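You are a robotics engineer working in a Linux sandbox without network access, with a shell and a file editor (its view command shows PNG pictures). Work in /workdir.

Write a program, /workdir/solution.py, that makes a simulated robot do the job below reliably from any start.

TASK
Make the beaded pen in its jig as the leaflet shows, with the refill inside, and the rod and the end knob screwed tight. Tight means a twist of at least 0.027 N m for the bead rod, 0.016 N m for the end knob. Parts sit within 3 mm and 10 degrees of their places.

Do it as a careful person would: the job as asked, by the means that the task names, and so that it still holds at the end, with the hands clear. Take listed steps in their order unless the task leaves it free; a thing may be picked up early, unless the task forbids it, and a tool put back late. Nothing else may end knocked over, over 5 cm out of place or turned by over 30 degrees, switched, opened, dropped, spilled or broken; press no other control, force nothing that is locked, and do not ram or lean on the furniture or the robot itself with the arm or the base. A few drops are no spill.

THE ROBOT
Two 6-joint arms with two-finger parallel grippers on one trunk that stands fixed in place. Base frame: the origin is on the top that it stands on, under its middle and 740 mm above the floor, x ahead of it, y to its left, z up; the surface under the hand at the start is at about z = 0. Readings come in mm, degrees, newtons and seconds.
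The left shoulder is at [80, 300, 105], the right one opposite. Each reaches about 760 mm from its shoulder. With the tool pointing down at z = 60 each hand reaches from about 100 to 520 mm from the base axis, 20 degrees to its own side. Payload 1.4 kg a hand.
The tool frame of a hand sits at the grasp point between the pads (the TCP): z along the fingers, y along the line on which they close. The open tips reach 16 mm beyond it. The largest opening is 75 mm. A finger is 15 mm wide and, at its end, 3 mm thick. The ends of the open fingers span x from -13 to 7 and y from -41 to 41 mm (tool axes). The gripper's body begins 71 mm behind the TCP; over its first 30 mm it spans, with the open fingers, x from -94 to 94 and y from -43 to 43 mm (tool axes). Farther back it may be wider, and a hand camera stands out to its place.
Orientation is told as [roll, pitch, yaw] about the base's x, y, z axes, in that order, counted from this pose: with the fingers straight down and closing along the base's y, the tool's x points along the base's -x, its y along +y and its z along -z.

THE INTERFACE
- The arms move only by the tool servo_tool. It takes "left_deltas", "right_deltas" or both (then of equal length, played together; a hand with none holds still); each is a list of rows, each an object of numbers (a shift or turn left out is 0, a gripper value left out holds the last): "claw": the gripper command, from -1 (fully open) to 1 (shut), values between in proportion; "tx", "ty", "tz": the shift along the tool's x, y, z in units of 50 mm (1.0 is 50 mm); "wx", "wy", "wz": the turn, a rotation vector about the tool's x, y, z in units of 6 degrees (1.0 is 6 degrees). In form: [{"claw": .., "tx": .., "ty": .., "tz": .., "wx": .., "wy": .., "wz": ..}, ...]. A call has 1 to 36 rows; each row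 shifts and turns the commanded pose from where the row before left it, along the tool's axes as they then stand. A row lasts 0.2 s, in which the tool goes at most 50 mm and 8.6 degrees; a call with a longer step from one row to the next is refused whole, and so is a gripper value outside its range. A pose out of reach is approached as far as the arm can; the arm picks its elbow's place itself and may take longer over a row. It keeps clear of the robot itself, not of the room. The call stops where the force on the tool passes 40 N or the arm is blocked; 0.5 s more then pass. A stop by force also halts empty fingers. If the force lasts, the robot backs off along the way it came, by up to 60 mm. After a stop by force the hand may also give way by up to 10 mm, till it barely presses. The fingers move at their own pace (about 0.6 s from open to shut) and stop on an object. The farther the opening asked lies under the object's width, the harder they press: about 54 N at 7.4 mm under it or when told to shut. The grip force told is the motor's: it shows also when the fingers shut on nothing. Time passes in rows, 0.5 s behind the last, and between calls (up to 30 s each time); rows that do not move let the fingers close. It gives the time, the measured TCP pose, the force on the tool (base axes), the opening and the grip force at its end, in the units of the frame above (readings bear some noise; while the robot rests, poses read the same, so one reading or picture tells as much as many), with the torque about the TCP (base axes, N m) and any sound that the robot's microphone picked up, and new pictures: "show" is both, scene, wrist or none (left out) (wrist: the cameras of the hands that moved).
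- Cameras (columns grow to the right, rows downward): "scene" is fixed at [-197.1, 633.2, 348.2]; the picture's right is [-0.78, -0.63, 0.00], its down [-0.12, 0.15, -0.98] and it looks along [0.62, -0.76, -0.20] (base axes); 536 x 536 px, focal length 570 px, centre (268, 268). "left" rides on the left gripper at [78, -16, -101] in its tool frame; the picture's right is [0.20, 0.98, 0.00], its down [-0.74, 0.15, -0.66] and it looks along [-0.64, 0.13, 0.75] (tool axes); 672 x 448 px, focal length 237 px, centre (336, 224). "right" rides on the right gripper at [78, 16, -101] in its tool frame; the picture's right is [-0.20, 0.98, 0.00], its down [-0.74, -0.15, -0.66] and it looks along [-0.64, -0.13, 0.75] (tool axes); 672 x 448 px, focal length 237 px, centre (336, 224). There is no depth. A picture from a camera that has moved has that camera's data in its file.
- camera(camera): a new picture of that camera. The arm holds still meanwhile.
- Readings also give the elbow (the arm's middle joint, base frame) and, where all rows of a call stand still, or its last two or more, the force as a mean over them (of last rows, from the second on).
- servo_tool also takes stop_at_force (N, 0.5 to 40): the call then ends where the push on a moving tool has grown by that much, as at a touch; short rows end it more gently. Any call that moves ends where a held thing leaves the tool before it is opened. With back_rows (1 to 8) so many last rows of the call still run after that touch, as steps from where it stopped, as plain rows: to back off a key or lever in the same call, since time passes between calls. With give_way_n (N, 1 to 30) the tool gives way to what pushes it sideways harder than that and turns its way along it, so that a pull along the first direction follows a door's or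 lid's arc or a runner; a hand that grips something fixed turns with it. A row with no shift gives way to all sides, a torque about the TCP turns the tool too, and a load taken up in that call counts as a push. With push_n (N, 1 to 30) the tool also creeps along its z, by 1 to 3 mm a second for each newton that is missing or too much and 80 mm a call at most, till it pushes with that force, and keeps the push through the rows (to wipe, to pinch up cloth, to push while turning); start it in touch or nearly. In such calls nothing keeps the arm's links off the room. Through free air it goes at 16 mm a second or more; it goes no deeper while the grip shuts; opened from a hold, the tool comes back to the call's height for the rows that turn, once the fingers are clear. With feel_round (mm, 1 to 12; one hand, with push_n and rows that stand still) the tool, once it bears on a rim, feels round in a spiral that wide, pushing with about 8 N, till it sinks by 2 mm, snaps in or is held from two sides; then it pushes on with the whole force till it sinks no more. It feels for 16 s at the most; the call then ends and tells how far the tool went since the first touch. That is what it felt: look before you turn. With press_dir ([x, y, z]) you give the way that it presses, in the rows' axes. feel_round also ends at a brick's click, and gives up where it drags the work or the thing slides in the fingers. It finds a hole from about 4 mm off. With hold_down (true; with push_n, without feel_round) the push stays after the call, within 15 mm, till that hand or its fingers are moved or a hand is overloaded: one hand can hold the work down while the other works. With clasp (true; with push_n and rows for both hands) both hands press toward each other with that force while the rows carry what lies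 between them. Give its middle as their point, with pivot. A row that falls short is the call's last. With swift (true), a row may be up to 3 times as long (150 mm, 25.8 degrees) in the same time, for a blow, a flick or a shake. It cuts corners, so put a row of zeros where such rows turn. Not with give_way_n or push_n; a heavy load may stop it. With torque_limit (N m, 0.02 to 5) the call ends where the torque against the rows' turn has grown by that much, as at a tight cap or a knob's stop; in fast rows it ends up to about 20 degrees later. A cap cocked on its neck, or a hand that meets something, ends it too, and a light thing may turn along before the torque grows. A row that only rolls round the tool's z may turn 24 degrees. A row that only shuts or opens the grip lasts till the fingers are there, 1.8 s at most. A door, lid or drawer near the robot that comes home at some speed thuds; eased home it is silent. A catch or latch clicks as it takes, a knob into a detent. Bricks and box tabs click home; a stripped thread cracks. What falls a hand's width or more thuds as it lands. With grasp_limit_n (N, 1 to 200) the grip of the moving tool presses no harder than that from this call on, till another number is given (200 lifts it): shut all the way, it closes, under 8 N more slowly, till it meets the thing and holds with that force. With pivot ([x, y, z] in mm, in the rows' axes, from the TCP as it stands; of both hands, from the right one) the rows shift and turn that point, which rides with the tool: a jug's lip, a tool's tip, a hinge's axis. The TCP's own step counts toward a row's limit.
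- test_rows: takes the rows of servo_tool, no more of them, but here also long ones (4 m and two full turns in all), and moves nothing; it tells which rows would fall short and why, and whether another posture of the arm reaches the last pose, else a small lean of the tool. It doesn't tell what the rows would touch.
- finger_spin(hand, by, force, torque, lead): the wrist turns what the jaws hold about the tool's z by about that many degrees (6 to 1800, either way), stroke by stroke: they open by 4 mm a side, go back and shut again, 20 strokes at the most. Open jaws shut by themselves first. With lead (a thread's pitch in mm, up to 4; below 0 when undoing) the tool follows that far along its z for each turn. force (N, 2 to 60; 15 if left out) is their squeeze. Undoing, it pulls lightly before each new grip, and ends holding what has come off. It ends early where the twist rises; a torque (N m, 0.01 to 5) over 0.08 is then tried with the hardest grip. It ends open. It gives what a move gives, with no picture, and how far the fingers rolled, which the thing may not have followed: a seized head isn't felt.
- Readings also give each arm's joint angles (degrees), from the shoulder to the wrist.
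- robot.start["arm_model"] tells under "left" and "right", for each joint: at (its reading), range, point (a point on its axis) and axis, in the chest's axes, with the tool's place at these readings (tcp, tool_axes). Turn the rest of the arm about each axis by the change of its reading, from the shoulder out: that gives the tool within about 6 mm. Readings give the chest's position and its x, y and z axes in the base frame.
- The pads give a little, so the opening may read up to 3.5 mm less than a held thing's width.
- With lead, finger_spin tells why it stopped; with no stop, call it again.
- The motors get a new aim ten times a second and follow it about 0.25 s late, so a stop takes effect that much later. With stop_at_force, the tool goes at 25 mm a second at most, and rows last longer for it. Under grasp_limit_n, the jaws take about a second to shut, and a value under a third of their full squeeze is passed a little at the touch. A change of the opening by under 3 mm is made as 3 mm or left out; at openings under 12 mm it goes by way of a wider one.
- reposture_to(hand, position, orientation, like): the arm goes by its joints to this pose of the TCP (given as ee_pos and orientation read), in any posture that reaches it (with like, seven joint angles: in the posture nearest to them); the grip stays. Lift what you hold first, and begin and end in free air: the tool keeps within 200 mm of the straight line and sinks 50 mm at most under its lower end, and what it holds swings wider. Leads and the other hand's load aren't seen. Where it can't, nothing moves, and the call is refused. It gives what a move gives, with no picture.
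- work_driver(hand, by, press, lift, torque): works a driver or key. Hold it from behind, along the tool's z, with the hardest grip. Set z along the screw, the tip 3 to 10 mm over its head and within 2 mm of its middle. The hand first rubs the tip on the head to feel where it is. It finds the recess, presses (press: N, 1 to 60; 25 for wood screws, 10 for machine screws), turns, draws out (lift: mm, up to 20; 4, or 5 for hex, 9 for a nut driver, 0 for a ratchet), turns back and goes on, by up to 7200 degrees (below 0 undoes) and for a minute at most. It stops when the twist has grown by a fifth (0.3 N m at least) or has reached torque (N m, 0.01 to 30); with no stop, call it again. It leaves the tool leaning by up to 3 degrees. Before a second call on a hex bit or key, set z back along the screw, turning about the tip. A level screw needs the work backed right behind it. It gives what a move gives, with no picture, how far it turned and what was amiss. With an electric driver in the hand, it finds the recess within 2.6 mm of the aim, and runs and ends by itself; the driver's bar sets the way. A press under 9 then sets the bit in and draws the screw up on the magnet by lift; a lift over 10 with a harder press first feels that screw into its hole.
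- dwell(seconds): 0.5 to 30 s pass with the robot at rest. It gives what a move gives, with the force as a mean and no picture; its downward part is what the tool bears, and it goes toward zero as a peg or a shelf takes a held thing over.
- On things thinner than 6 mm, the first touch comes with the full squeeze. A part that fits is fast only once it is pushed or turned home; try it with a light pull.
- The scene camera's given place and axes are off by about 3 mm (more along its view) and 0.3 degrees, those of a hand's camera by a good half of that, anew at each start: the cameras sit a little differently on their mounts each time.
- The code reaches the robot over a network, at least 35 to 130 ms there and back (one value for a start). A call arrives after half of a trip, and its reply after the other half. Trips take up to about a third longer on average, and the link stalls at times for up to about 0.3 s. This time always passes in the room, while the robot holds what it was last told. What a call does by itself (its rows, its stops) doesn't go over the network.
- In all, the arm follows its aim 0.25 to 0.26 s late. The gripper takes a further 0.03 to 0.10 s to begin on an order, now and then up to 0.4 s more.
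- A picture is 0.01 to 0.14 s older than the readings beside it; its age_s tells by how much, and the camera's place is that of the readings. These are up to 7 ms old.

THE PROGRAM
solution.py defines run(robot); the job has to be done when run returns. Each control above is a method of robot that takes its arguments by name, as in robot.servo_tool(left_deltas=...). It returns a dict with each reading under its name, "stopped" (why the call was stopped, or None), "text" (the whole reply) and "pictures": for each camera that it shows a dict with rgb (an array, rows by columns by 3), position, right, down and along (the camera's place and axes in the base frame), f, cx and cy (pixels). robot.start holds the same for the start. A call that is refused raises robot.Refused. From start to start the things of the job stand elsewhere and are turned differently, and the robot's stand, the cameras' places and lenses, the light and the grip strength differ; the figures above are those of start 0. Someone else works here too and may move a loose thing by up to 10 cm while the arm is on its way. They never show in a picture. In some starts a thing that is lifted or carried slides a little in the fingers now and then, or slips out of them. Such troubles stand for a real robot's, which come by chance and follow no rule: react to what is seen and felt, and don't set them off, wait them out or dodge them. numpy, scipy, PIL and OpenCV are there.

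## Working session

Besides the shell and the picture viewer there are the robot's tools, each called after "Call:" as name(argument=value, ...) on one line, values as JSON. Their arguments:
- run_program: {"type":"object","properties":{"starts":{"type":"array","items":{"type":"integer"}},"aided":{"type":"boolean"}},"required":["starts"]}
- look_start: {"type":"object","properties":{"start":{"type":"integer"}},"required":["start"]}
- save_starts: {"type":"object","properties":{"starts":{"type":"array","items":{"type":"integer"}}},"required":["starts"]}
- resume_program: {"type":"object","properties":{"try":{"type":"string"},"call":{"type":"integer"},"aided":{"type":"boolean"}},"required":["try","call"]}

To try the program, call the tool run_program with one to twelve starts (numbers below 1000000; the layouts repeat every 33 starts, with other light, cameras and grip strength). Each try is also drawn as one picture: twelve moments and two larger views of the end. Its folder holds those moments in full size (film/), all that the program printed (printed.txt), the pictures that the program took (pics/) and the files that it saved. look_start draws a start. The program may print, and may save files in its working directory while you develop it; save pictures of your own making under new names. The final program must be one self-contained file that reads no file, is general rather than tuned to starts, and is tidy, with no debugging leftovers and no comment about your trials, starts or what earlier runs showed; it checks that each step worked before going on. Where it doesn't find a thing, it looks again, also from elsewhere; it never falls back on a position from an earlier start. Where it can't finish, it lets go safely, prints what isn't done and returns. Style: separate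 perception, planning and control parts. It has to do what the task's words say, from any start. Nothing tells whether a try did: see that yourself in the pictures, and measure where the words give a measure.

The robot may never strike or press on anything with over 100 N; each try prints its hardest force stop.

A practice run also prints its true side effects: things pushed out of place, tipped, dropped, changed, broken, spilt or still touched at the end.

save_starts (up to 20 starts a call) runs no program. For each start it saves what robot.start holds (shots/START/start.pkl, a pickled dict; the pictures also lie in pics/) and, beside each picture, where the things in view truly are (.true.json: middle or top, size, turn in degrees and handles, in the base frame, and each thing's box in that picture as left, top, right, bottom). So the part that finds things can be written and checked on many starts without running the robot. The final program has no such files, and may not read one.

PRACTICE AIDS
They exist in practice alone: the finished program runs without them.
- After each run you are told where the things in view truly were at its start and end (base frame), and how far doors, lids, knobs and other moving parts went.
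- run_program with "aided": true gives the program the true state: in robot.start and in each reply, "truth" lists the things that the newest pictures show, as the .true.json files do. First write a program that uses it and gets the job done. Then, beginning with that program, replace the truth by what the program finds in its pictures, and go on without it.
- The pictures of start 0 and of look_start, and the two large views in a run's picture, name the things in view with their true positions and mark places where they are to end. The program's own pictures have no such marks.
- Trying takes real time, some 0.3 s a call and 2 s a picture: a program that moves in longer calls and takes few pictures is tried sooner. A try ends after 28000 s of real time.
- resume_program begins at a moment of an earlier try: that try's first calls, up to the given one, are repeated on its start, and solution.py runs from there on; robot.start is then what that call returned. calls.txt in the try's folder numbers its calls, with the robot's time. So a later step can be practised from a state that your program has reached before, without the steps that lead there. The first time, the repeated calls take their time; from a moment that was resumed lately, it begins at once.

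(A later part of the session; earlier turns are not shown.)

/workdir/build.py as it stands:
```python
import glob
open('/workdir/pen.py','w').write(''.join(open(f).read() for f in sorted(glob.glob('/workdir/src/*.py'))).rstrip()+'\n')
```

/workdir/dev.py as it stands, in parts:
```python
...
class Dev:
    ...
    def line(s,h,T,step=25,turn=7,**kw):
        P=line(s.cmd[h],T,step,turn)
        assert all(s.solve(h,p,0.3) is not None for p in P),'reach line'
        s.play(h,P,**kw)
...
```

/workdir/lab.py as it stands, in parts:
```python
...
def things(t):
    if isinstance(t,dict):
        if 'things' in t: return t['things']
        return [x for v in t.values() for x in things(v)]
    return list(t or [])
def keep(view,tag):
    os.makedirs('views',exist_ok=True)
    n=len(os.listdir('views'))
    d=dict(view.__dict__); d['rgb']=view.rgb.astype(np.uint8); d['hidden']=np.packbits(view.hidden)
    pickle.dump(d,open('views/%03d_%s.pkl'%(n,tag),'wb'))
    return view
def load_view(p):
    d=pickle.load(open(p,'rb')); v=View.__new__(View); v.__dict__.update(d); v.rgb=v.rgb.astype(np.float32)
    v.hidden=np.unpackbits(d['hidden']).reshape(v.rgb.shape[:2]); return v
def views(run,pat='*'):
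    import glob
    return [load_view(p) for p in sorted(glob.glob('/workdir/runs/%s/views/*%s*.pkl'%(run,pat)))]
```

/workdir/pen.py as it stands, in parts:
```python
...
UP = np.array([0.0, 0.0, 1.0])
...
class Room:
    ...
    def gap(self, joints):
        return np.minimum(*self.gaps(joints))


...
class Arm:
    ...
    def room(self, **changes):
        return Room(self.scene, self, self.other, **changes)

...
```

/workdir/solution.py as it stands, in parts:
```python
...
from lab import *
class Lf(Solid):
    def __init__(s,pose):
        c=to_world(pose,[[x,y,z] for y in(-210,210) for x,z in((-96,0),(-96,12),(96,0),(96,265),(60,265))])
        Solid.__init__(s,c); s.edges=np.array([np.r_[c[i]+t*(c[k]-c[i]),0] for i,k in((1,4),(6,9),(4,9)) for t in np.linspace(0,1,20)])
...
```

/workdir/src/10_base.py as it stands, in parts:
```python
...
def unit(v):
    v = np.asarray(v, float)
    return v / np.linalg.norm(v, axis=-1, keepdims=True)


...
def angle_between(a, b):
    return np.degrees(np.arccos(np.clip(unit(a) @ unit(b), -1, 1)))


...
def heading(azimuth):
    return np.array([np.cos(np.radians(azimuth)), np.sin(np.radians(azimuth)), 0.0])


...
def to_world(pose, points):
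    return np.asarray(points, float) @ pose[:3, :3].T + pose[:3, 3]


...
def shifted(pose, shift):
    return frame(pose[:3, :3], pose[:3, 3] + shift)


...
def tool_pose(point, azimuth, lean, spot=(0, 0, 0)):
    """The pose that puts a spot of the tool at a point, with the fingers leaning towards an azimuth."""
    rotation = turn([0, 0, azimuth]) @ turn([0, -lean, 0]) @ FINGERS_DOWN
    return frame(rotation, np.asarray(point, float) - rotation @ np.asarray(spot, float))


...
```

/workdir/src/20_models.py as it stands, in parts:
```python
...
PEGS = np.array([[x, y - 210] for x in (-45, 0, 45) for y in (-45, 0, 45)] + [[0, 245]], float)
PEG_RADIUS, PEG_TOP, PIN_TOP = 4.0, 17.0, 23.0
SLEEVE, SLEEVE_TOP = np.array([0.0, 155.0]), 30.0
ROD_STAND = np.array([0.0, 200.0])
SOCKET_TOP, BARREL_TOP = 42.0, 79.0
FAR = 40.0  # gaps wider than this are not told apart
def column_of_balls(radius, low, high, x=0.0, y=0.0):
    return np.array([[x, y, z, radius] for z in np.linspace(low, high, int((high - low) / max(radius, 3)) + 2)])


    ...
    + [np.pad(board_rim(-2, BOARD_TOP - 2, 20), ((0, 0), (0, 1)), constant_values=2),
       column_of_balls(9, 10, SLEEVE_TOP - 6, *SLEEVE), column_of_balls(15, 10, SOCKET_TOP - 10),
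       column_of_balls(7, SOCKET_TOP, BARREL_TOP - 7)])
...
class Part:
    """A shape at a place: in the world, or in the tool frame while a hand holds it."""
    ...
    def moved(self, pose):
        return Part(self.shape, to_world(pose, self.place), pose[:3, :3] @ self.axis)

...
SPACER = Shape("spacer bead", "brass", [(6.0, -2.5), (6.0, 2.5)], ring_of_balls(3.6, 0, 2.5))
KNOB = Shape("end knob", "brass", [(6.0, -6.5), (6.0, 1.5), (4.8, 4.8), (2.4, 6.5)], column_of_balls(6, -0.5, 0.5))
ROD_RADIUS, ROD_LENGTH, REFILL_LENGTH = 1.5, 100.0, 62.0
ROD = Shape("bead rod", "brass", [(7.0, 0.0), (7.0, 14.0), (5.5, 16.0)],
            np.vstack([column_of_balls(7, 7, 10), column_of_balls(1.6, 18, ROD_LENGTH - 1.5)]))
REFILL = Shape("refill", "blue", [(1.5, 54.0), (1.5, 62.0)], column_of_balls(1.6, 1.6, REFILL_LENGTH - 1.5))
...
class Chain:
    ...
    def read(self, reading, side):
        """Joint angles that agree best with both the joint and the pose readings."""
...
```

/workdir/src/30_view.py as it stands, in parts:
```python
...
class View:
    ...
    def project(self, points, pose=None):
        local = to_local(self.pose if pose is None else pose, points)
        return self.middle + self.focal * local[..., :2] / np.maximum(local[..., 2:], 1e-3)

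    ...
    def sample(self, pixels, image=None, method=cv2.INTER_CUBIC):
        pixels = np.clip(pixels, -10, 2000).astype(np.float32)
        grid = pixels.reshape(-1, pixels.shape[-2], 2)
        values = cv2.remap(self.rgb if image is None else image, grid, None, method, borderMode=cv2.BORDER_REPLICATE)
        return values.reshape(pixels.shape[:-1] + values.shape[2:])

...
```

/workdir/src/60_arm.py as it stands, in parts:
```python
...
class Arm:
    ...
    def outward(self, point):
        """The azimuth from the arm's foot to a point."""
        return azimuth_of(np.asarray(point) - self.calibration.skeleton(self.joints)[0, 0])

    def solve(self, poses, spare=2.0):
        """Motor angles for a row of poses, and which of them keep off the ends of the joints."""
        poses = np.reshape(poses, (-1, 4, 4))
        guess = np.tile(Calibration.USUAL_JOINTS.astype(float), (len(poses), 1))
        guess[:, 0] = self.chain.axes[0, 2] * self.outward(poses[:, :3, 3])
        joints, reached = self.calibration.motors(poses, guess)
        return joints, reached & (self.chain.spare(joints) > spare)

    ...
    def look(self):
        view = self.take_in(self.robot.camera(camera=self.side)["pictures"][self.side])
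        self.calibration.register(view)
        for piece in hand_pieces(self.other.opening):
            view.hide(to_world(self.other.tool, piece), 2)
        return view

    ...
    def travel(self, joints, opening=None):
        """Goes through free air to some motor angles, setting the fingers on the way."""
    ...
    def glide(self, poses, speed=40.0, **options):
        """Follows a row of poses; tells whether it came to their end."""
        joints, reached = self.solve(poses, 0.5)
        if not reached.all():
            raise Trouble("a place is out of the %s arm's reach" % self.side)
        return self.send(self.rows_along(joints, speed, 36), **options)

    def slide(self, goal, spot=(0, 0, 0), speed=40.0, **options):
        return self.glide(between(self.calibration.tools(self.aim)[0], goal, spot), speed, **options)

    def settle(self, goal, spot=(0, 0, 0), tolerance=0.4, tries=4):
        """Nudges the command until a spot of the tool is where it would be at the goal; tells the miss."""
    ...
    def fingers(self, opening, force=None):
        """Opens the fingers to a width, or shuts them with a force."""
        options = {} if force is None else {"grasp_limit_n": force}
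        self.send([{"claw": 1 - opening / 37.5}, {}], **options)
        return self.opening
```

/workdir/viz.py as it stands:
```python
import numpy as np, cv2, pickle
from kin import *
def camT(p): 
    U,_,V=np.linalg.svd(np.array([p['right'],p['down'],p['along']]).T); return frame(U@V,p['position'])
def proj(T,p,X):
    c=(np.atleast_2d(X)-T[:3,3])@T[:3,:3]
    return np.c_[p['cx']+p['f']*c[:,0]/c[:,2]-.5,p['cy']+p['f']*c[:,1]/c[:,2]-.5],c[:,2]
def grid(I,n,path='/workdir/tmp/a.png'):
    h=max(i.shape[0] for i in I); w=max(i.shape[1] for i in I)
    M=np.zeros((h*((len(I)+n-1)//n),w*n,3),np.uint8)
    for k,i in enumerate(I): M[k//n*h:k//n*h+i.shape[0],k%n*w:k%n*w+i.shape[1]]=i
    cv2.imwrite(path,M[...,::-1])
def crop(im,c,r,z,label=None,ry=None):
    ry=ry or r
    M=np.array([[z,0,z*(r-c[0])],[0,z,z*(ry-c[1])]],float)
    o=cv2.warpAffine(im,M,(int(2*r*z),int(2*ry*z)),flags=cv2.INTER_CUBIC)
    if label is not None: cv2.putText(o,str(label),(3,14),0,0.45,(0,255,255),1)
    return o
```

Call:
run_program(starts=[11], aided=true)

```text
start 11: the program crashed; ended at 36 s after 29 calls; force stops 0; side effects: none; picture: runs/009_start11/film.png
truly, at the start (base frame, mm): ink refill middle [339.0, 105.0, 39.0], turned -90.0 degrees; teal bead middle [270.0, -173.0, 7.0], turned -163.0 degrees; spacer bead middle [307.0, -227.0, 11.0], turned -88.0 degrees; pink bead middle [347.0, -396.0, 10.0], turned -81.0 degrees; spacer bead middle [328.0, -305.0, 11.0], turned -70.0 degrees; yellow bead middle [408.0, 114.0, 7.0], turned 137.0 degrees; spacer bead middle [294.0, -294.0, 11.0], turned -82.0 degrees; purple bead middle [216.0, -279.0, 7.0], turned -8.0 degrees; bead rod middle [340.0, 150.0, 58.0], turned -90.0 degrees; end knob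 middle [480.0, -17.0, 7.0], turned 118.0 degrees; white bead middle [385.0, -305.0, 24.0], turned -90.0 degrees; orange bead middle [340.0, -260.0, 24.0], turned -90.0 degrees; pen barrel middle [340.0, -50.0, 44.0], turned -90.0 degrees; leaflet middle [636.0, 43.0, 133.0], turned -92.0 degrees
truly, at the end (base frame, mm): ink refill middle [339.0, 105.0, 39.0], turned -90.0 degrees; teal bead middle [270.0, -173.0, 7.0], turned -163.0 degrees; spacer bead middle [307.0, -227.0, 11.0], turned -88.0 degrees; pink bead middle [347.0, -396.0, 10.0], turned -81.0 degrees; spacer bead middle [328.0, -305.0, 11.0], turned -70.0 degrees; yellow bead middle [408.0, 114.0, 7.0], turned 137.0 degrees; spacer bead middle [294.0, -294.0, 11.0], turned -82.0 degrees; purple bead middle [216.0, -279.0, 7.0], turned -8.0 degrees; bead rod middle [340.0, 150.0, 58.0], turned -90.0 degrees; end knob middle [480.0, -17.0, 7.0], turned 118.0 degrees; orange bead middle [340.0, -260.0, 24.0], turned -90.0 degrees; white bead middle [385.0, -305.0, 24.0], turned -90.0 degrees; pen barrel middle [340.0, -50.0, 44.0], turned -90.0 degrees
station [368. -56.   0.] [0.  0.  4.5]
true [340. -50.   0.]
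left 7
left 7 [13.18  2.13  0.73  0.5  -0.06 -0.02]
left 7 [ 1.58  0.18 -0.16  0.18 -0.13 -0.09]
left 3 [-0.78  0.85 -0.26  0.09  0.17  0.03]
left 8 [-0.37  0.34 -0.47  0.13  0.1   0.08]
left 4 [ 1.2  -0.8   0.42 -0.22 -0.12  0.01]
right 8
right 6 [-3.84 -1.5  -0.26 -0.01  0.27  0.04]
right 6 [ 2.94  0.37 -0.03 -0.35 -0.03 -0.04]
right 4 [-1.02 -0.01 -0.36  0.18  0.33 -0.24]
right 6 [-0.6  -0.02 -0.21 -0.12  0.14 -0.01]
right 6 [ 0.84  0.78 -0.03  0.07 -0.2  -0.01]
Traceback (most recent call last):
  File "solution.py", line 44, in run
    pickle.dump((R,scene,A,O),open('state_%d.pkl'%R.n,'wb'))
    ~~~~~~~~~~~^^^^^^^^^^^^^^^^^^^^^^^^^^^^^^^^^^^^^^^^^^^^^
_pickle.PicklingError: Can't pickle <class '<run_path>.Lf'>: import of module '<run_path>' failed
```

```bash
cd /workdir && python3 - <<'E'
s=open('solution.py').read()
a=s.index('class Lf'); b=s.index('def run')
open('lab.py','a').write(s[a:b])
open('solution.py','w').write(s[:a]+s[b:])
E
```

```text
(no output)
```

Call:
run_program(starts=[11], aided=true)

```text
start 11: the program ran to its end; ended at 104 s after 70 calls; force stops 0; side effects: none; picture: runs/010_start11/film.png
truly, at the start (base frame, mm): ink refill middle [339.0, 105.0, 39.0], turned -90.0 degrees; teal bead middle [270.0, -173.0, 7.0], turned -163.0 degrees; spacer bead middle [307.0, -227.0, 11.0], turned -88.0 degrees; pink bead middle [347.0, -396.0, 10.0], turned -81.0 degrees; spacer bead middle [328.0, -305.0, 11.0], turned -70.0 degrees; yellow bead middle [408.0, 114.0, 7.0], turned 137.0 degrees; spacer bead middle [294.0, -294.0, 11.0], turned -82.0 degrees; purple bead middle [216.0, -279.0, 7.0], turned -8.0 degrees; bead rod middle [340.0, 150.0, 58.0], turned -90.0 degrees; end knob middle [480.0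, -17.0, 7.0], turned 118.0 degrees; white bead middle [385.0, -305.0, 24.0], turned -90.0 degrees; orange bead middle [340.0, -260.0, 24.0], turned -90.0 degrees; pen barrel middle [340.0, -50.0, 44.0], turned -90.0 degrees; leaflet middle [636.0, 43.0, 133.0], turned -92.0 degrees
truly, at the end (base frame, mm): ink refill middle [339.0, 105.0, 39.0], turned -90.0 degrees; teal bead middle [270.0, -173.0, 7.0], turned -163.0 degrees; spacer bead middle [307.0, -227.0, 11.0], turned -88.0 degrees; pink bead middle [347.0, -396.0, 10.0], turned -81.0 degrees; spacer bead middle [328.0, -305.0, 11.0], turned -70.0 degrees; yellow bead middle [408.0, 114.0, 7.0], turned 137.0 degrees; spacer bead middle [294.0, -294.0, 11.0], turned -82.0 degrees; purple bead middle [216.0, -279.0, 7.0], turned -8.0 degrees; bead rod middle [340.0, 150.0, 58.0], turned -90.0 degrees; end knob middle [480.0, -17.0, 7.0], turned 118.0 degrees; orange bead middle [340.0, -260.0, 24.0], turned -90.0 degrees; white bead middle [385.0, -305.0, 24.0], turned -90.0 degrees; pen barrel middle [340.0, -50.0, 44.0], turned -90.0 degrees
station [368. -56.   0.] [0.  0.  4.5]
true [340. -50.   0.]
left 6
left 7 [13.93  2.14  0.82  0.6  -0.02  0.13]
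left 7 [ 1.62 -0.15  0.03  0.18 -0.08 -0.14]
left 2 [-0.81  0.9  -0.18  0.11  0.08 -0.05]
left 8 [-0.03  0.37 -0.53  0.11  0.22 -0.03]
left 5 [ 0.58 -0.25  0.32 -0.19 -0.1   0.04]
right 9
right 6 [-4.35 -0.84 -0.13 -0.11  0.27  0.2 ]
right 7 [ 2.66  1.15  0.23 -0.21  0.08  0.05]
right 4 [-0.71  0.67 -0.54  0.25  0.24 -0.08]
right 6 [-0.42 -0.16 -0.25 -0.06  0.13 -0.07]
right 5 [ 1.16  0.69  0.22  0.12 -0.25  0.01]
neck (0, 45) 3 [-0.08 -0.51 -0.93  0.2   0.27  0.03]
necktop (0, 10) 5 [-0.61  0.26  0.23  0.03 -0.04 -0.2 ]
socket (0, 45) 2 [-0.28  0.39 -0.95  0.    0.28  0.15]
no view cap
no view cap
cap (20, 30) 4 [-0.3   0.84 -0.01  0.15 -0.03  0.03]
rodtip (0, 45) 3 [ 0.3  -0.25  0.62 -0.02 -0.11 -0.01]
refill (0, 45) 3 [-0.22 -0.08  0.2  -0.02 -0.04  0.01]
no view sleeve
sleeve (0, 30) 5 [-0.35 -0.24 -0.16  0.03  0.06 -0.08]
spacer (20, 40) 3 [-1.65  0.11 -1.97 -0.09  0.22 -0.13]
spacertop (0, 10) 7 [-0.05 -0.83  0.2  -0.08  0.02  0.06]
pink (0, 50) 1 [ 1.04  0.79  1.05  0.09 -0.27  0.13]
pinktop (0, -10) 1 [-0.01 -1.12 -0.17 -0.07 -0.01 -0.13]
spacer (0, 40) 3 [ 0.11  0.72 -0.06  0.05  0.12  0.22]
spacertop (0, -10) 3 [ 0.43 -0.1  -1.38 -0.03  0.12 -0.13]
spacer (-40, 50) 1 [-0.27 -1.17  0.64 -0.28 -0.04 -0.13]
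spacertop (0, 0) 4 [-0.4  -0.66  0.14  0.   -0.   -0.3 ]
no view purple
no view purple
purpletop (0, -10) 3 [ 0.34  0.42  0.18  0.06 -0.15  0.13]
end (40, 50) 0 [-0.51  0.47 -0.74 -0.06  0.05  0.1 ]
no view endtop
cpu 3.385553001
```

```bash
cd /workdir && cat >> lab.py <<'E'
def rect(v,c,w,h,res=12,axis=UP,lines=5,label=''):
    """picture on the plane through c that holds axis and faces the camera"""
    c=np.array(c,float); n=v.eye-c; u=unit(np.cross(axis,n))
    X,Z=np.meshgrid(np.arange(-w,w,1/res),np.arange(h,-h,-1/res))
    im=np.clip(v.sample(v.project(c+X[...,None]*u+Z[...,None]*axis))*1.3,0,255).astype(np.uint8).copy()
    if lines:
      for x in range(-(w//lines)*lines,w,lines): cv2.line(im,(int((x+w)*res),0),(int((x+w)*res),8 if x else 20),(0,255,255),1)
      for z in range(int(np.ceil((c[2]-h)/lines))*lines,int(c[2]+h),lines):
        y=int((h-(z-c[2]))*res); cv2.line(im,(0,y),(12,y),(0,255,255),1); cv2.putText(im,str(z),(14,y+4),0,0.4,(0,255,255),1)
    cv2.putText(im,label+' el%.0f'%(90-angle_between(n,UP)),(40,34),0,0.45,(255,255,255),1)
    return im
E
cat > tmp/v3.py <<'E'
import sys; sys.path.insert(0,'/workdir')
from lab import *
from viz import grid
r='010_start11'
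g=lambda t,i=0: views(r,'_'+t+'.')[i] if 0 else load_view(sorted(__import__('glob').glob('runs/%s/views/*_%s.pkl'%(r,t)))[i])
I=[rect(g('neck'),[0,0,62],18,28,10,label='neck'),rect(g('socket'),[0,0,32],18,28,10,label='socket'),rect(g('cap'),[0,200,25],18,28,10,label='cap'),rect(g('rodtip'),[0,200,90],18,28,10,label='tip'),rect(g('refill'),[0,155,50],18,28,10,label='refill'),
rect(g('sleeve'),[0,155,25],18,28,10,label='sleeve'),rect(g('end'),[140,33,7],12,18,15,label='knob'),rect(g('pink'),[7,-346,10],12,18,15),rect(g('spacer',2),[-46,-250,15],18,28,10),rect(g('spacer',0),[-33,-177,11],12,18,15)]
grid(I,5)
E
python3 tmp/v3.py
```

```text
(no output)
```

View /workdir/tmp/a.png

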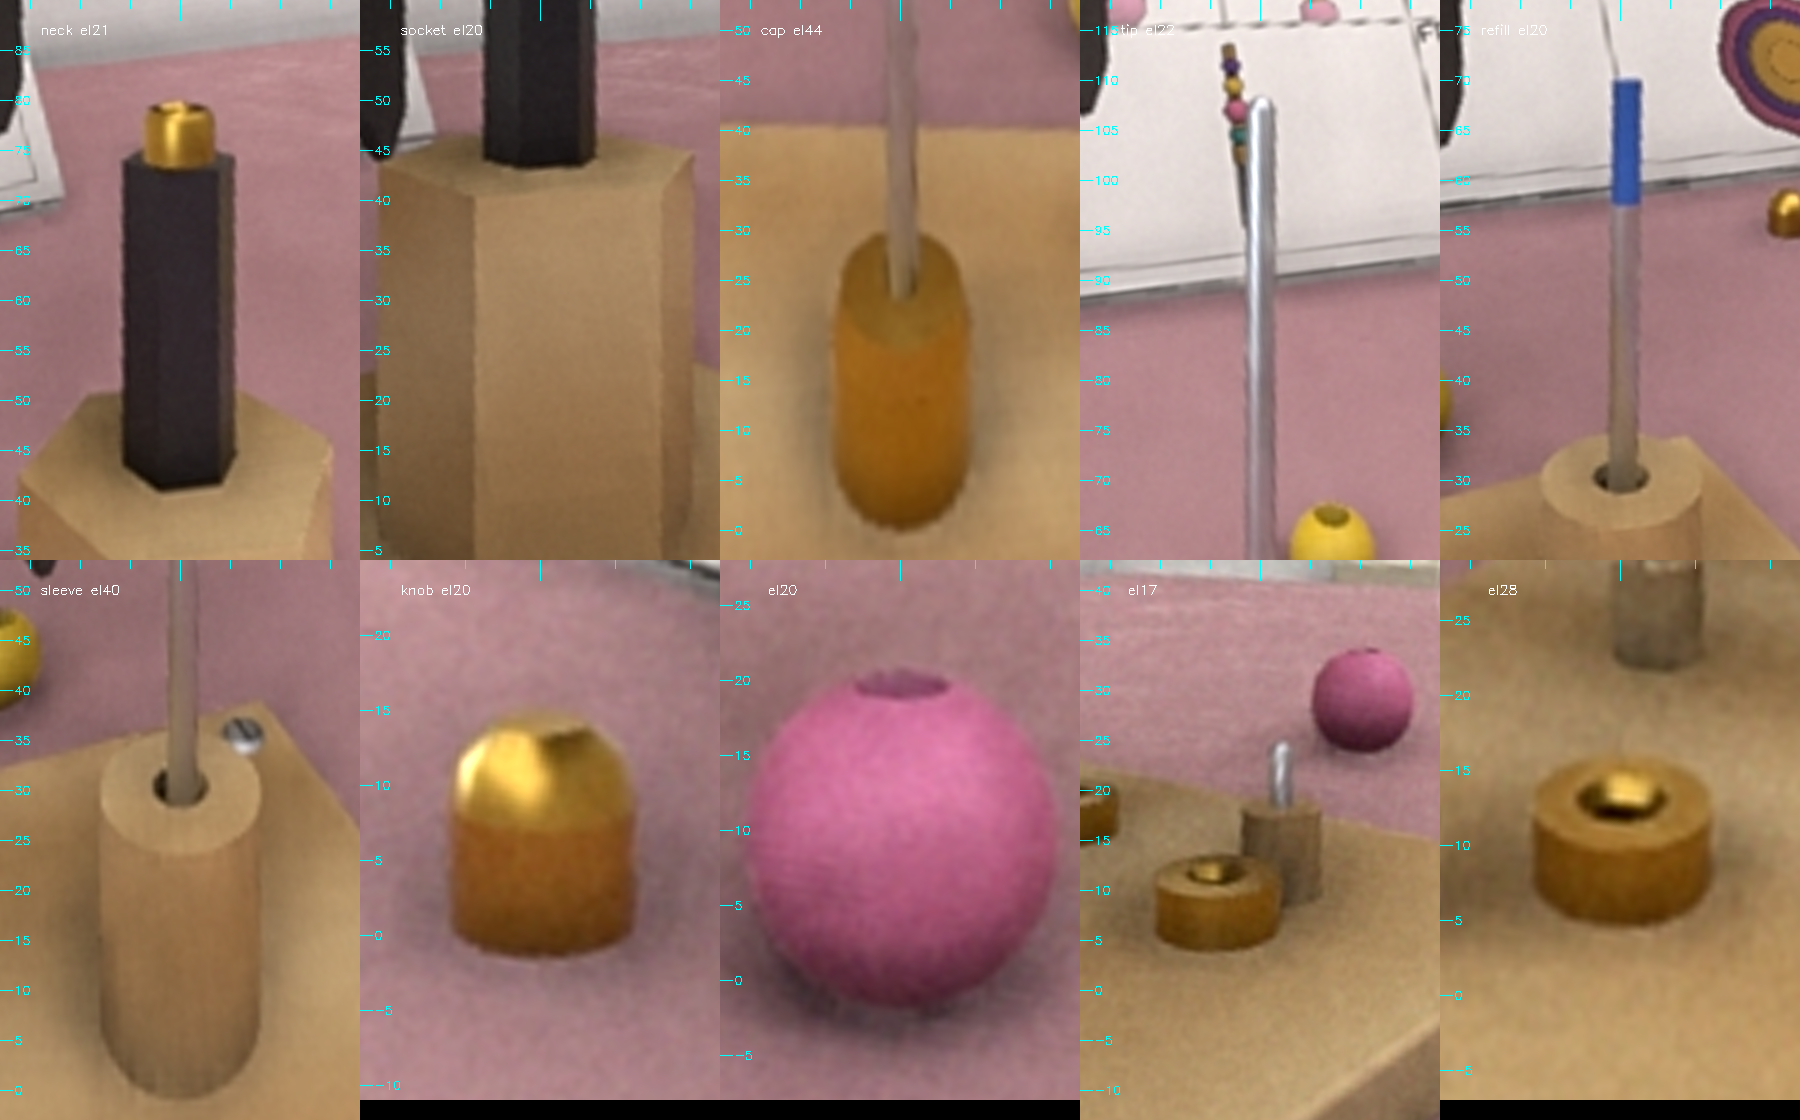

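```bash
cd /workdir && python3 - <<'E'
p='/workdir/src/20_models.py'; s=open(p).read()
s=s.replace("4.0, 17.0, 23.0","4.0, 17.0, 25.0").replace("42.0, 79.0","44.0, 79.0").replace("column_of_balls(15, 10, SOCKET_TOP - 10)","column_of_balls(17, 10, SOCKET_TOP - 10)")
s=s.replace("[(7.0, 0.0), (7.0, 14.0), (5.5, 16.0)]","[(7.0, 0.0), (7.0, 15.0), (6.0, 16.5)]")
s=s.replace("[(6.0, -6.5), (6.0, 1.5), (4.8, 4.8), (2.4, 6.5)]","[(6.0, -6.5), (6.0, 2.5), (5.2, 4.9), (3.3, 6.5)]")
open(p,'w').write(s)
E
python3 build.py
cat > solution.py <<'E'
import sys; sys.path.insert(0,'/workdir')
from lab import *
def tr(R,O,*names):
    for t in things(R.truth):
        if any(n in t['name'] for n in names): print('   TRUE',t['name'],np.array(t['centre'])-O,'yaw',t['yaw'],'tilt',t['tilt'],{k:v for k,v in t.items() if k not in('name','centre','yaw','tilt','size','box','foot_top_z')})
def observe(a,target,tag):
    return view_at(a,np.array(target,float),20,75,(0,20,-20,40,-40),(45,40,30),tag)
def run(robot):
    R,scene,A,O=setup(robot)
    L,Rt=A['left'],A['right']
    rod,refill=scene.parts[-2:]
    spot=np.array([1.5,0,11.])
    # refill
    g=np.array([-1.5,155,64.]); az=L.outward([0,70,0]); ln=22
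    G=tool_pose(g,az,ln,spot)
    L.travel(L.solve(shifted(G,[0,0,35]))[0][0],opening=24); keep(L.look(),'h1')
    L.slide(G); keep(L.look(),'g1'); print('miss',L.settle(G,spot)); 
    print('open',L.fingers(0,10),L.reading['left_grip_force']); keep(L.look(),'g1c')
    T=L.tool; L.load=Part(REFILL,np.array([-1.5,155,8.])).moved(np.linalg.inv(T)); scene.parts.remove(refill)
    L.slide(shifted(T,[0,0,30]),speed=30); L.slide(shifted(T,[0,0,90]),speed=80)
    foot=L.load.place
    H=tool_pose([0,0,84],az,ln,foot)
    L.slide(H,speed=100); keep(L.look(),'r0'); print('miss',L.settle(H,foot))
    observe(Rt,[0,0,85],'obs'); keep(L.look(),'r1'); tr(R,O,'refill','barrel')
    H2=tool_pose([0,0,36],az,ln,foot)
    L.slide(H2,speed=25); print('miss',L.settle(H2,foot)); keep(Rt.look(),'r2'); tr(R,O,'refill','barrel')
    L.fingers(20); L.load=None; keep(Rt.look(),'r3'); tr(R,O,'refill','barrel')
    L.slide(shifted(L.tool,[0,0,50]),speed=80)
    # rod
    g=np.array([0,200,19.]); az=L.outward([0,100,0]); ln=22
    G=tool_pose(g,az,ln,spot); back=shifted(G,-40*heading(az)+[0,0,25])
    L.travel(L.solve(back)[0][0],opening=36); keep(L.look(),'h2')
    L.slide(G); keep(L.look(),'g2'); print('miss',L.settle(G,spot)); 
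    print('open',L.fingers(0,15),L.reading['left_grip_force']); keep(L.look(),'g2c')
    T=L.tool; L.load=rod.moved(np.linalg.inv(T)); scene.parts.remove(rod)
    L.slide(shifted(T,[0,0,25]),speed=30); L.slide(shifted(T,[0,0,85]),speed=80)
    foot=L.load.place; az=L.outward([0,0,0])+50
    H=tool_pose([0,0,84],az,ln,foot)
    L.slide(H,speed=80); keep(L.look(),'c0'); print('miss',L.settle(H,foot)); keep(Rt.look(),'c1');tr(R,O,'rod','barrel')
    pickle.dump((R,scene,A,O),open('state_%d.pkl'%R.n,'wb')); print('state',R.n)
    H=tool_pose([0,0,72],az,ln,foot)
    L.slide(H,speed=15); print(to_world(L.tool,foot),L.reading['left_ft_force']); keep(Rt.look(),'c2');tr(R,O,'rod','barrel')
    z=to_world(L.tool,foot)[2]
    for k in range(6):
        L.glide([tool_pose([0,0,z-0.5],a,ln,foot) for a in np.arange(az,az-101,-2)],speed=100)
        print('stroke',k,to_world(L.tool,foot),L.reading['left_ft_force'],L.reading['left_wrist_torque'])
        L.fingers(26); keep(Rt.look(),'s%d'%k); tr(R,O,'rod','barrel')
        L.glide([tool_pose([0,0,z],a,ln,foot) for a in np.arange(az-100,az+1,2)],speed=100)
        print('miss',L.settle(tool_pose([0,0,z],az,ln,foot),foot,0.6))
        print('open',L.fingers(0,8),L.reading['left_grip_force'])
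    L.fingers(36); L.load=None; L.slide(shifted(L.tool,-40*heading(az)+[0,0,10]))
    keep(Rt.look(),'end')
E
```

```text
(no output)
```

Call:
run_program(starts=[11], aided=true)

```text
start 11: the program ran to its end; ended at 182 s after 130 calls; force stops 0; side effects: none; picture: runs/011_start11/film.png
truly, at the start (base frame, mm): ink refill middle [339.0, 105.0, 39.0], turned -90.0 degrees; teal bead middle [270.0, -173.0, 7.0], turned -163.0 degrees; spacer bead middle [307.0, -227.0, 11.0], turned -88.0 degrees; pink bead middle [347.0, -396.0, 10.0], turned -81.0 degrees; spacer bead middle [328.0, -305.0, 11.0], turned -70.0 degrees; yellow bead middle [408.0, 114.0, 7.0], turned 137.0 degrees; spacer bead middle [294.0, -294.0, 11.0], turned -82.0 degrees; purple bead middle [216.0, -279.0, 7.0], turned -8.0 degrees; bead rod middle [340.0, 150.0, 58.0], turned -90.0 degrees; end knob middle [480.0, -17.0, 7.0], turned 118.0 degrees; white bead middle [385.0, -305.0, 24.0], turned -90.0 degrees; orange bead middle [340.0, -260.0, 24.0], turned -90.0 degrees; pen barrel middle [340.0, -50.0, 44.0], turned -90.0 degrees; leaflet middle [636.0, 43.0, 133.0], turned -92.0 degrees
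truly, at the end (base frame, mm): ink refill middle [339.0, -50.0, 54.0], turned -82.0 degrees; teal bead middle [270.0, -173.0, 7.0], turned -163.0 degrees; spacer bead middle [307.0, -227.0, 11.0], turned -88.0 degrees; pink bead middle [347.0, -396.0, 10.0], turned -81.0 degrees; spacer bead middle [328.0, -305.0, 11.0], turned -70.0 degrees; yellow bead middle [408.0, 114.0, 7.0], turned 137.0 degrees; spacer bead middle [294.0, -294.0, 11.0], turned -82.0 degrees; purple bead middle [216.0, -279.0, 7.0], turned -8.0 degrees; bead rod middle [408.0, -153.0, 5.0], turned -56.0 degrees; end knob middle [480.0, -17.0, 7.0], turned 118.0 degrees; pen barrel middle [340.0, -50.0, 44.0], turned -90.0 degrees; orange bead middle [340.0, -260.0, 24.0], turned -90.0 degrees; white bead middle [385.0, -305.0, 24.0], turned -90.0 degrees; leaflet middle [636.0, 43.0, 133.0], turned -92.0 degrees
ft 7 [13.78  1.92  0.96  0.62  0.01  0.1 ]
left 7 [ 1.93 -0.18  0.11  0.17  0.01 -0.12]
left 3 [-0.82  0.72 -0.27  0.17  0.17 -0.08]
left 8 [-0.23  0.81 -0.32  0.15  0.13  0.01]
left 5 [ 0.45 -0.48  0.15 -0.15 -0.06 -0.03]
right 8
right 6 [-3.82 -1.21 -0.04 -0.07  0.28  0.11]
right 6 [ 3.18  0.68 -0.25 -0.22  0.06  0.04]
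right 4 [-1.07 -0.09  0.13  0.07  0.16 -0.45]
right 6 [-0.99  0.38 -0.82 -0.16  0.19 -0.09]
right 6 [ 0.24  0.55  0.08  0.06 -0.21  0.15]
miss [ 0.18  0.04 -0.03]
open 2.0 13.9
miss [-0.38  0.23  0.28]
no view obs
   TRUE ink refill [  2.   0. 114.] yaw -87.0 tilt 2 {}
   TRUE pen barrel [ 0.  0. 44.] yaw -90.0 tilt 0 {}
miss [ 0.41 -0.08 -0.79]
   TRUE ink refill [ 1.  0. 68.] yaw -87.0 tilt 1 {}
   TRUE pen barrel [ 0.  0. 44.] yaw -90.0 tilt 1 {}
   TRUE ink refill [ 0. -1. 54.] yaw -74.0 tilt 0 {}
   TRUE pen barrel [ 0.  0. 44.] yaw -90.0 tilt 0 {}
miss [-4.62  3.26 -4.21]
open 12.8 12.9
miss [-0.79 -3.49  0.06]
   TRUE bead rod [  9.  -4. 133.] yaw -46.0 tilt 13 {}
   TRUE pen barrel [ 0.  0. 44.] yaw -90.0 tilt 2 {}
state 75
[ 0.96  3.48 78.99] [0.8, -0.4, 3.0]
   TRUE bead rod [  9.  -2. 129.] yaw -47.0 tilt 11 {}
   TRUE pen barrel [ 0.  0. 43.] yaw -90.0 tilt 2 {}
stroke 0 [ 3.95 -1.61 79.73] [-0.3, -0.8, -1.0] [0.02, -0.03, 0.03]
   TRUE bead rod [ 51. -92.   5.] yaw -23.0 tilt 94 {}
   TRUE pen barrel [ 0.  0. 44.] yaw -90.0 tilt 2 {}
miss [ 0.56  0.49 -0.22]
open 0.0 2.9
stroke 1 [-2.12 -0.72 79.04] [-0.5, 1.2, -0.6] [-0.01, 0.03, 0.04]
   TRUE bead rod [  68. -103.    5.] yaw -56.0 tilt 94 {}
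   TRUE pen barrel [ 0.  0. 44.] yaw -90.0 tilt 2 {}
miss [0.38 0.93 0.2 ]
open 0.0 32.6
stroke 2 [-0.93  0.13 78.62] [-0.4, 0.3, -0.3] [0.02, -0.03, 0.04]
   TRUE bead rod [  68. -103.    5.] yaw -56.0 tilt 94 {}
   TRUE pen barrel [ 0.  0. 44.] yaw -90.0 tilt 2 {}
miss [0.52 0.37 0.25]
open 0.0 33.1
stroke 3 [-1.87 -0.21 78.84] [-2.8, 3.5, -1.7] [-0.04, -0.04, -0.03]
   TRUE bead rod [  68. -103.    5.] yaw -56.0 tilt 94 {}
   TRUE pen barrel [ 0.  0. 44.] yaw -90.0 tilt 2 {}
miss [ 0.05  0.14 -0.17]
open 0.0 6.8
stroke 4 [-1.29  0.07 79.01] [0.3, 0.5, -0.5] [0.04, 0.01, 0.02]
   TRUE bead rod [  68. -103.    5.] yaw -56.0 tilt 94 {}
   TRUE pen barrel [ 0.  0. 44.] yaw -90.0 tilt 2 {}
miss [-0.18 -0.03  0.44]
open 0.0 32.6
stroke 5 [-1.84  0.6  78.77] [-0.5, 0.7, -0.2] [0.01, 0.0, 0.02]
   TRUE bead rod [  68. -103.    5.] yaw -56.0 tilt 94 {}
   TRUE pen barrel [ 0.  0. 44.] yaw -90.0 tilt 2 {}
miss [-0.59  0.5  -1.37]
open 0.0 32.6
```

```bash
cd /workdir && cat > vv.py <<'E'
import sys,glob,os; sys.path.insert(0,'/workdir')
from lab import *
from viz import grid
def show(run,pats,n=3,flip=True,scale=1.0):
    F=[f for p in pats for f in sorted(glob.glob('/workdir/runs/%s/views/%s.pkl'%(run,p if p[0].isdigit() else '*_'+p)))]
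    I=[]
    for f in F:
        im=np.clip(load_view(f).rgb*1.2,0,255).astype(np.uint8)
        if flip: im=im[::-1,::-1].copy()
        if scale!=1: im=cv2.resize(im,None,fx=scale,fy=scale,interpolation=cv2.INTER_AREA)
        cv2.putText(im,os.path.basename(f)[:-4],(4,16),0,0.55,(0,255,255),1); I.append(im)
    grid(I,n)
if __name__=='__main__': show(sys.argv[1],sys.argv[2:])
E
python3 vv.py 011_start11 g1c r1 h2 g2 g2c c0
```

```text
(no output)
```

View /workdir/tmp/a.png

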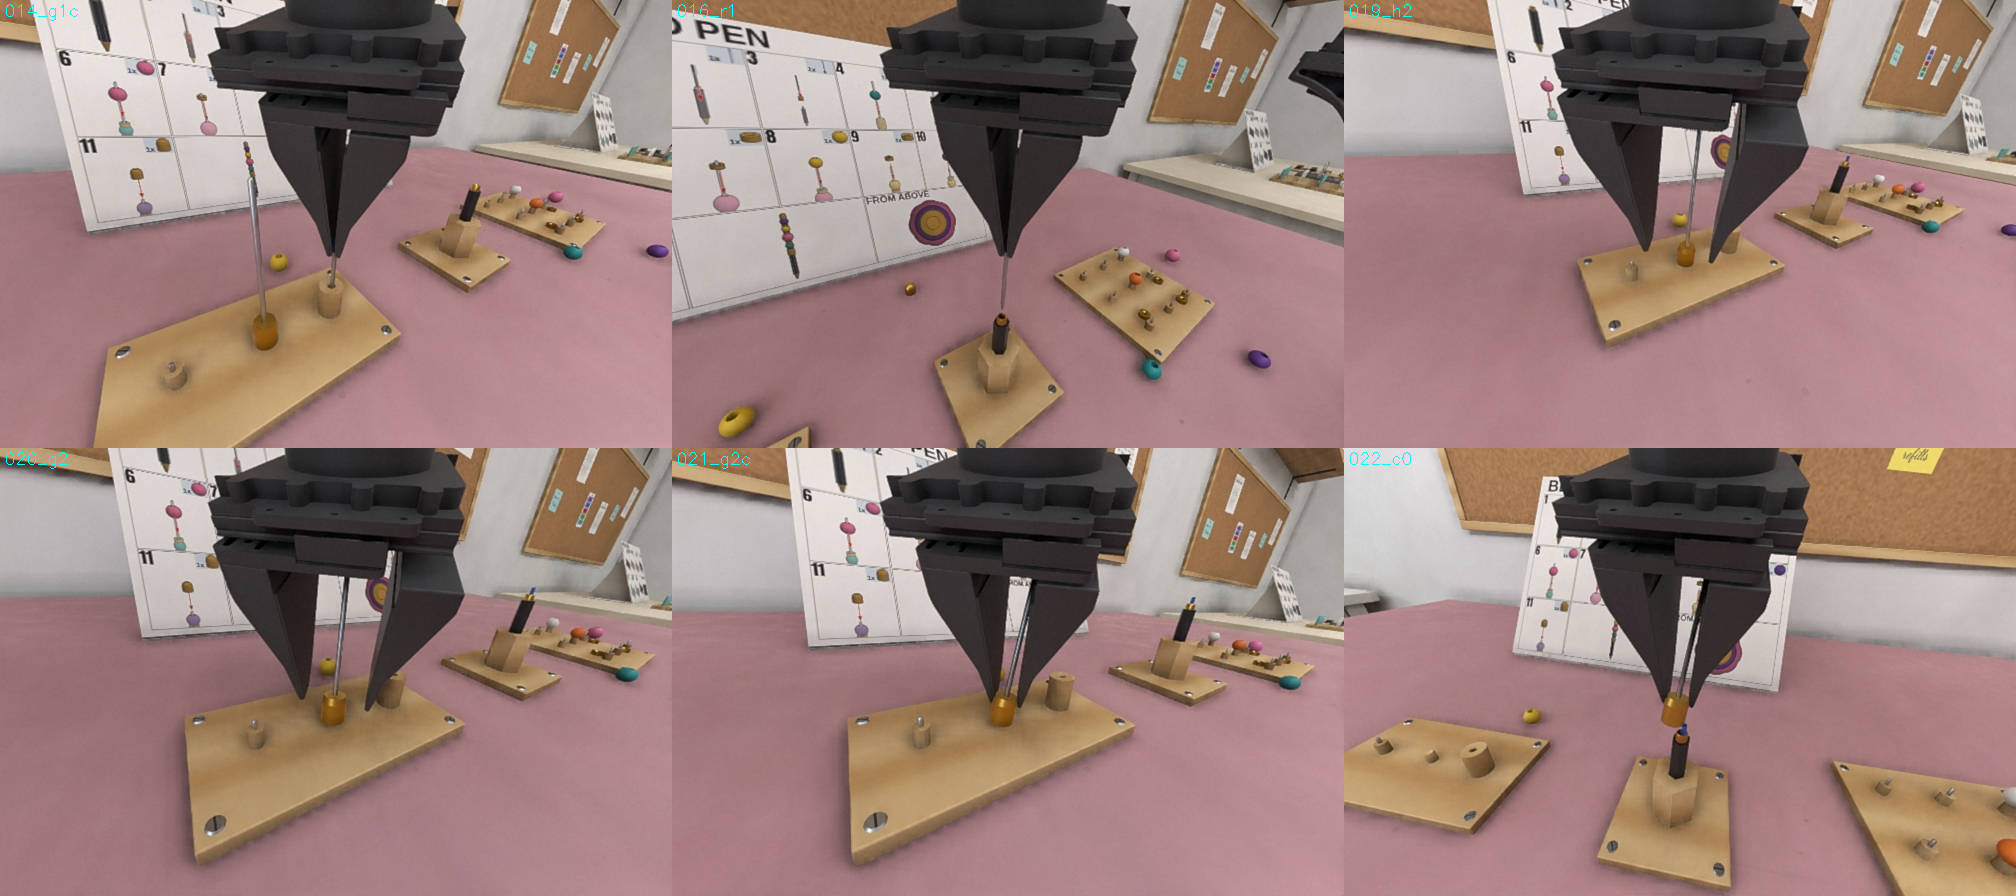

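```bash
cd /workdir && cat >> lab.py <<'E'
def tr(R,O,*names):
    for t in things(R.truth):
        if any(n in t['name'] for n in names): print('   TRUE',t['name'],np.array(t['centre'])-O,'yaw',t['yaw'],'tilt',t['tilt'],{k:v for k,v in t.items() if k not in('name','centre','yaw','tilt','size','box','foot_top_z')})
def observe(a,target,gap=25):
    C=[(d,off,az,ln) for d in(70,90,110,140,170) for off in (30,10,50) for ln in(50,40,60,30) for az in(0,20,-20,40,-40)]
    P=np.array([tool_pose(target,a.outward(target)+az,ln,[off,0,d]) for d,off,az,ln in C])
    q,ok=a.solve(P); g=a.room().gap(q); good=np.flatnonzero(ok&(g>gap)); print('observe',C[good[0]])
    a.travel(q[good[0]])
def save(R,*x):
    pickle.dump((R,)+x,open('state_%d.pkl'%R.n,'wb')); print('state',R.n)
def restore(robot,path):
    x=pickle.load(open('/workdir/runs/'+path,'rb')); R=x[0]; R._r=robot; R.start=robot.start; R.Refused=robot.Refused; R.last=robot.start
    return x
E
cat > solution.py <<'E'
import sys; sys.path.insert(0,'/workdir')
from lab import *
def run(robot):
    R,scene,A,O=setup(robot)
    L,Rt=A['left'],A['right']
    rod,refill=scene.parts[-2:]
    spot=np.array([1.5,0,11.])
    g=np.array([-1.5,155,64.]); az=L.outward([0,70,0]); ln=22
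    G=tool_pose(g,az,ln,spot)
    L.travel(L.solve(shifted(G,[0,0,35]))[0][0],opening=24); keep(L.look(),'h1')
    L.slide(G); keep(L.look(),'g1'); print('miss',L.settle(G,spot)); 
    print('open',L.fingers(0,10),L.reading['left_grip_force'])
    T=L.tool; L.load=Part(REFILL,np.array([-1.5,155,8.])).moved(np.linalg.inv(T)); scene.parts.remove(refill)
    L.slide(shifted(T,[0,0,30]),speed=30); L.slide(shifted(T,[0,0,90]),speed=80)
    foot=L.load.place
    H=tool_pose([0,0,84],az,ln,foot)
    L.slide(H,speed=100); keep(L.look(),'r0'); print('miss',L.settle(H,foot))
    observe(Rt,[0,0,90],39); keep(Rt.look(),'r1'); tr(R,O,'refill','barrel')
    H2=tool_pose([0,0,36],az,ln,foot)
    L.slide(H2,speed=25)
    L.fingers(20); L.load=None; keep(Rt.look(),'r3'); tr(R,O,'refill','barrel')
    L.slide(shifted(L.tool,[0,0,50]),speed=80)
    save(R,scene,A,O)
    g=np.array([0,200,53.]); az=L.outward([0,100,0]); ln=20
    G=tool_pose(g,az,ln,spot); back=shifted(G,-40*heading(az)+[0,0,20])
    L.travel(L.solve(back)[0][0],opening=24); keep(L.look(),'h2')
    L.slide(G); keep(L.look(),'g2'); print('miss',L.settle(G,spot)); 
    print('open',L.fingers(0,20),L.reading['left_grip_force']); keep(L.look(),'g2c');tr(R,O,'rod')
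    T=L.tool; L.load=rod.moved(np.linalg.inv(T)); scene.parts.remove(rod)
    L.slide(shifted(T,[0,0,25]),speed=30); L.slide(shifted(T,[0,0,90]),speed=80)
    foot=L.load.place; az=L.outward([0,0,0])+45
    H=tool_pose([0,0,90],az,ln,foot)
    L.slide(H,speed=80); keep(L.look(),'c0'); print('miss',L.settle(H,foot)); keep(Rt.look(),'c1');tr(R,O,'rod','barrel')
    save(R,scene,A,O)
    H=tool_pose([0,0,72],az,ln,foot)
    L.slide(H,speed=15); print(to_world(L.tool,foot),L.reading['left_ft_force']); keep(Rt.look(),'c2');tr(R,O,'rod','barrel')
    z=to_world(L.tool,foot)[2]
    for k in range(8):
        L.glide([tool_pose([0,0,z-0.5],a,ln,foot) for a in np.arange(az,az-91,-2)],speed=100)
        print('stroke',k,to_world(L.tool,foot),L.reading['left_ft_force'],L.reading['left_wrist_torque'])
        L.fingers(16); keep(Rt.look(),'s%d'%k); tr(R,O,'rod','barrel')
        L.glide([tool_pose([0,0,z],a,ln,foot) for a in np.arange(az-90,az+1,2)],speed=100)
        print('miss',L.settle(tool_pose([0,0,z],az,ln,foot),foot,0.6))
        print('open',L.fingers(0,20),L.reading['left_grip_force'])
    save(R,scene,A,O)
    L.fingers(24); L.load=None; L.slide(shifted(L.tool,-40*heading(az)+[0,0,20]))
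    keep(Rt.look(),'end')
E
```

```text
(no output)
```

Call:
run_program(starts=[11], aided=true)

```text
start 11: the program crashed; ended at 57 s after 46 calls; force stops 0; side effects: pen refill is still touched; picture: runs/012_start11/film.png
truly, at the start (base frame, mm): ink refill middle [339.0, 105.0, 39.0], turned -90.0 degrees; teal bead middle [270.0, -173.0, 7.0], turned -163.0 degrees; spacer bead middle [307.0, -227.0, 11.0], turned -88.0 degrees; pink bead middle [347.0, -396.0, 10.0], turned -81.0 degrees; spacer bead middle [328.0, -305.0, 11.0], turned -70.0 degrees; yellow bead middle [408.0, 114.0, 7.0], turned 137.0 degrees; spacer bead middle [294.0, -294.0, 11.0], turned -82.0 degrees; purple bead middle [216.0, -279.0, 7.0], turned -8.0 degrees; bead rod middle [340.0, 150.0, 58.0], turned -90.0 degrees; end knob middle [480.0, -17.0, 7.0], turned 118.0 degrees; white bead middle [385.0, -305.0, 24.0], turned -90.0 degrees; orange bead middle [340.0, -260.0, 24.0], turned -90.0 degrees; pen barrel middle [340.0, -50.0, 44.0], turned -90.0 degrees; leaflet middle [636.0, 43.0, 133.0], turned -92.0 degrees
truly, at the end (base frame, mm): ink refill middle [341.0, -50.0, 115.0], turned -90.0 degrees; teal bead middle [270.0, -173.0, 7.0], turned -163.0 degrees; spacer bead middle [307.0, -227.0, 11.0], turned -88.0 degrees; pink bead middle [347.0, -396.0, 10.0], turned -81.0 degrees; spacer bead middle [328.0, -305.0, 11.0], turned -70.0 degrees; yellow bead middle [408.0, 114.0, 7.0], turned 137.0 degrees; spacer bead middle [294.0, -294.0, 11.0], turned -82.0 degrees; purple bead middle [216.0, -279.0, 7.0], turned -8.0 degrees; end knob middle [480.0, -17.0, 7.0], turned 118.0 degrees; pen barrel middle [340.0, -50.0,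 44.0], turned -90.0 degrees; orange bead middle [340.0, -260.0, 24.0], turned -90.0 degrees; white bead middle [385.0, -305.0, 24.0], turned -90.0 degrees; leaflet middle [636.0, 43.0, 133.0], turned -92.0 degrees
station [368. -56.   0.] [0.  0.  4.5]
true [340. -50.   0.]
left 7
left 7 [13.    1.67  0.73  0.48 -0.11  0.02]
left 7 [ 2.16 -0.31  0.07  0.12 -0.15 -0.09]
left 3 [-0.83  1.12 -0.32  0.14  0.19  0.17]
left 8 [-0.45  0.36 -0.08  0.08  0.12 -0.05]
left 4 [ 0.64 -0.41  0.22 -0.12 -0.15  0.06]
right 8
right 5 [-3.74 -1.24 -0.31 -0.05  0.28  0.08]
right 7 [ 3.21  1.16  0.11 -0.22  0.01  0.02]
right 4 [-1.08 -0.52 -0.38  0.25  0.22 -0.35]
right 6 [-1.01  0.35 -0.34 -0.01  0.19 -0.01]
right 6 [ 1.17  0.31 -0.29  0.03 -0.21 -0.09]
miss [-0.35 -0.    0.15]
open 2.0 13.2
miss [ 0.02  0.16 -0.26]
Traceback (most recent call last):
  File "solution.py", line 18, in run
    observe(Rt,[0,0,90],39); keep(Rt.look(),'r1'); tr(R,O,'refill','barrel')
    ~~~~~~~^^^^^^^^^^^^^^^^
  File "/workdir/lab.py", line 97, in observe
    q,ok=a.solve(P); g=a.room().gap(q); good=np.flatnonzero(ok&(g>gap)); print('observe',C[good[0]])
                                                                                           ~~~~^^^
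IndexError: index 0 is out of bounds for axis 0 with size 0
```

```bash
cd /workdir && sed -i 's/observe(Rt,\[0,0,90\],39)/observe(Rt,[0,0,90],28)/' solution.py && grep -n "observe" solution.py
```

```text
18:    observe(Rt,[0,0,90],28); keep(Rt.look(),'r1'); tr(R,O,'refill','barrel')
```

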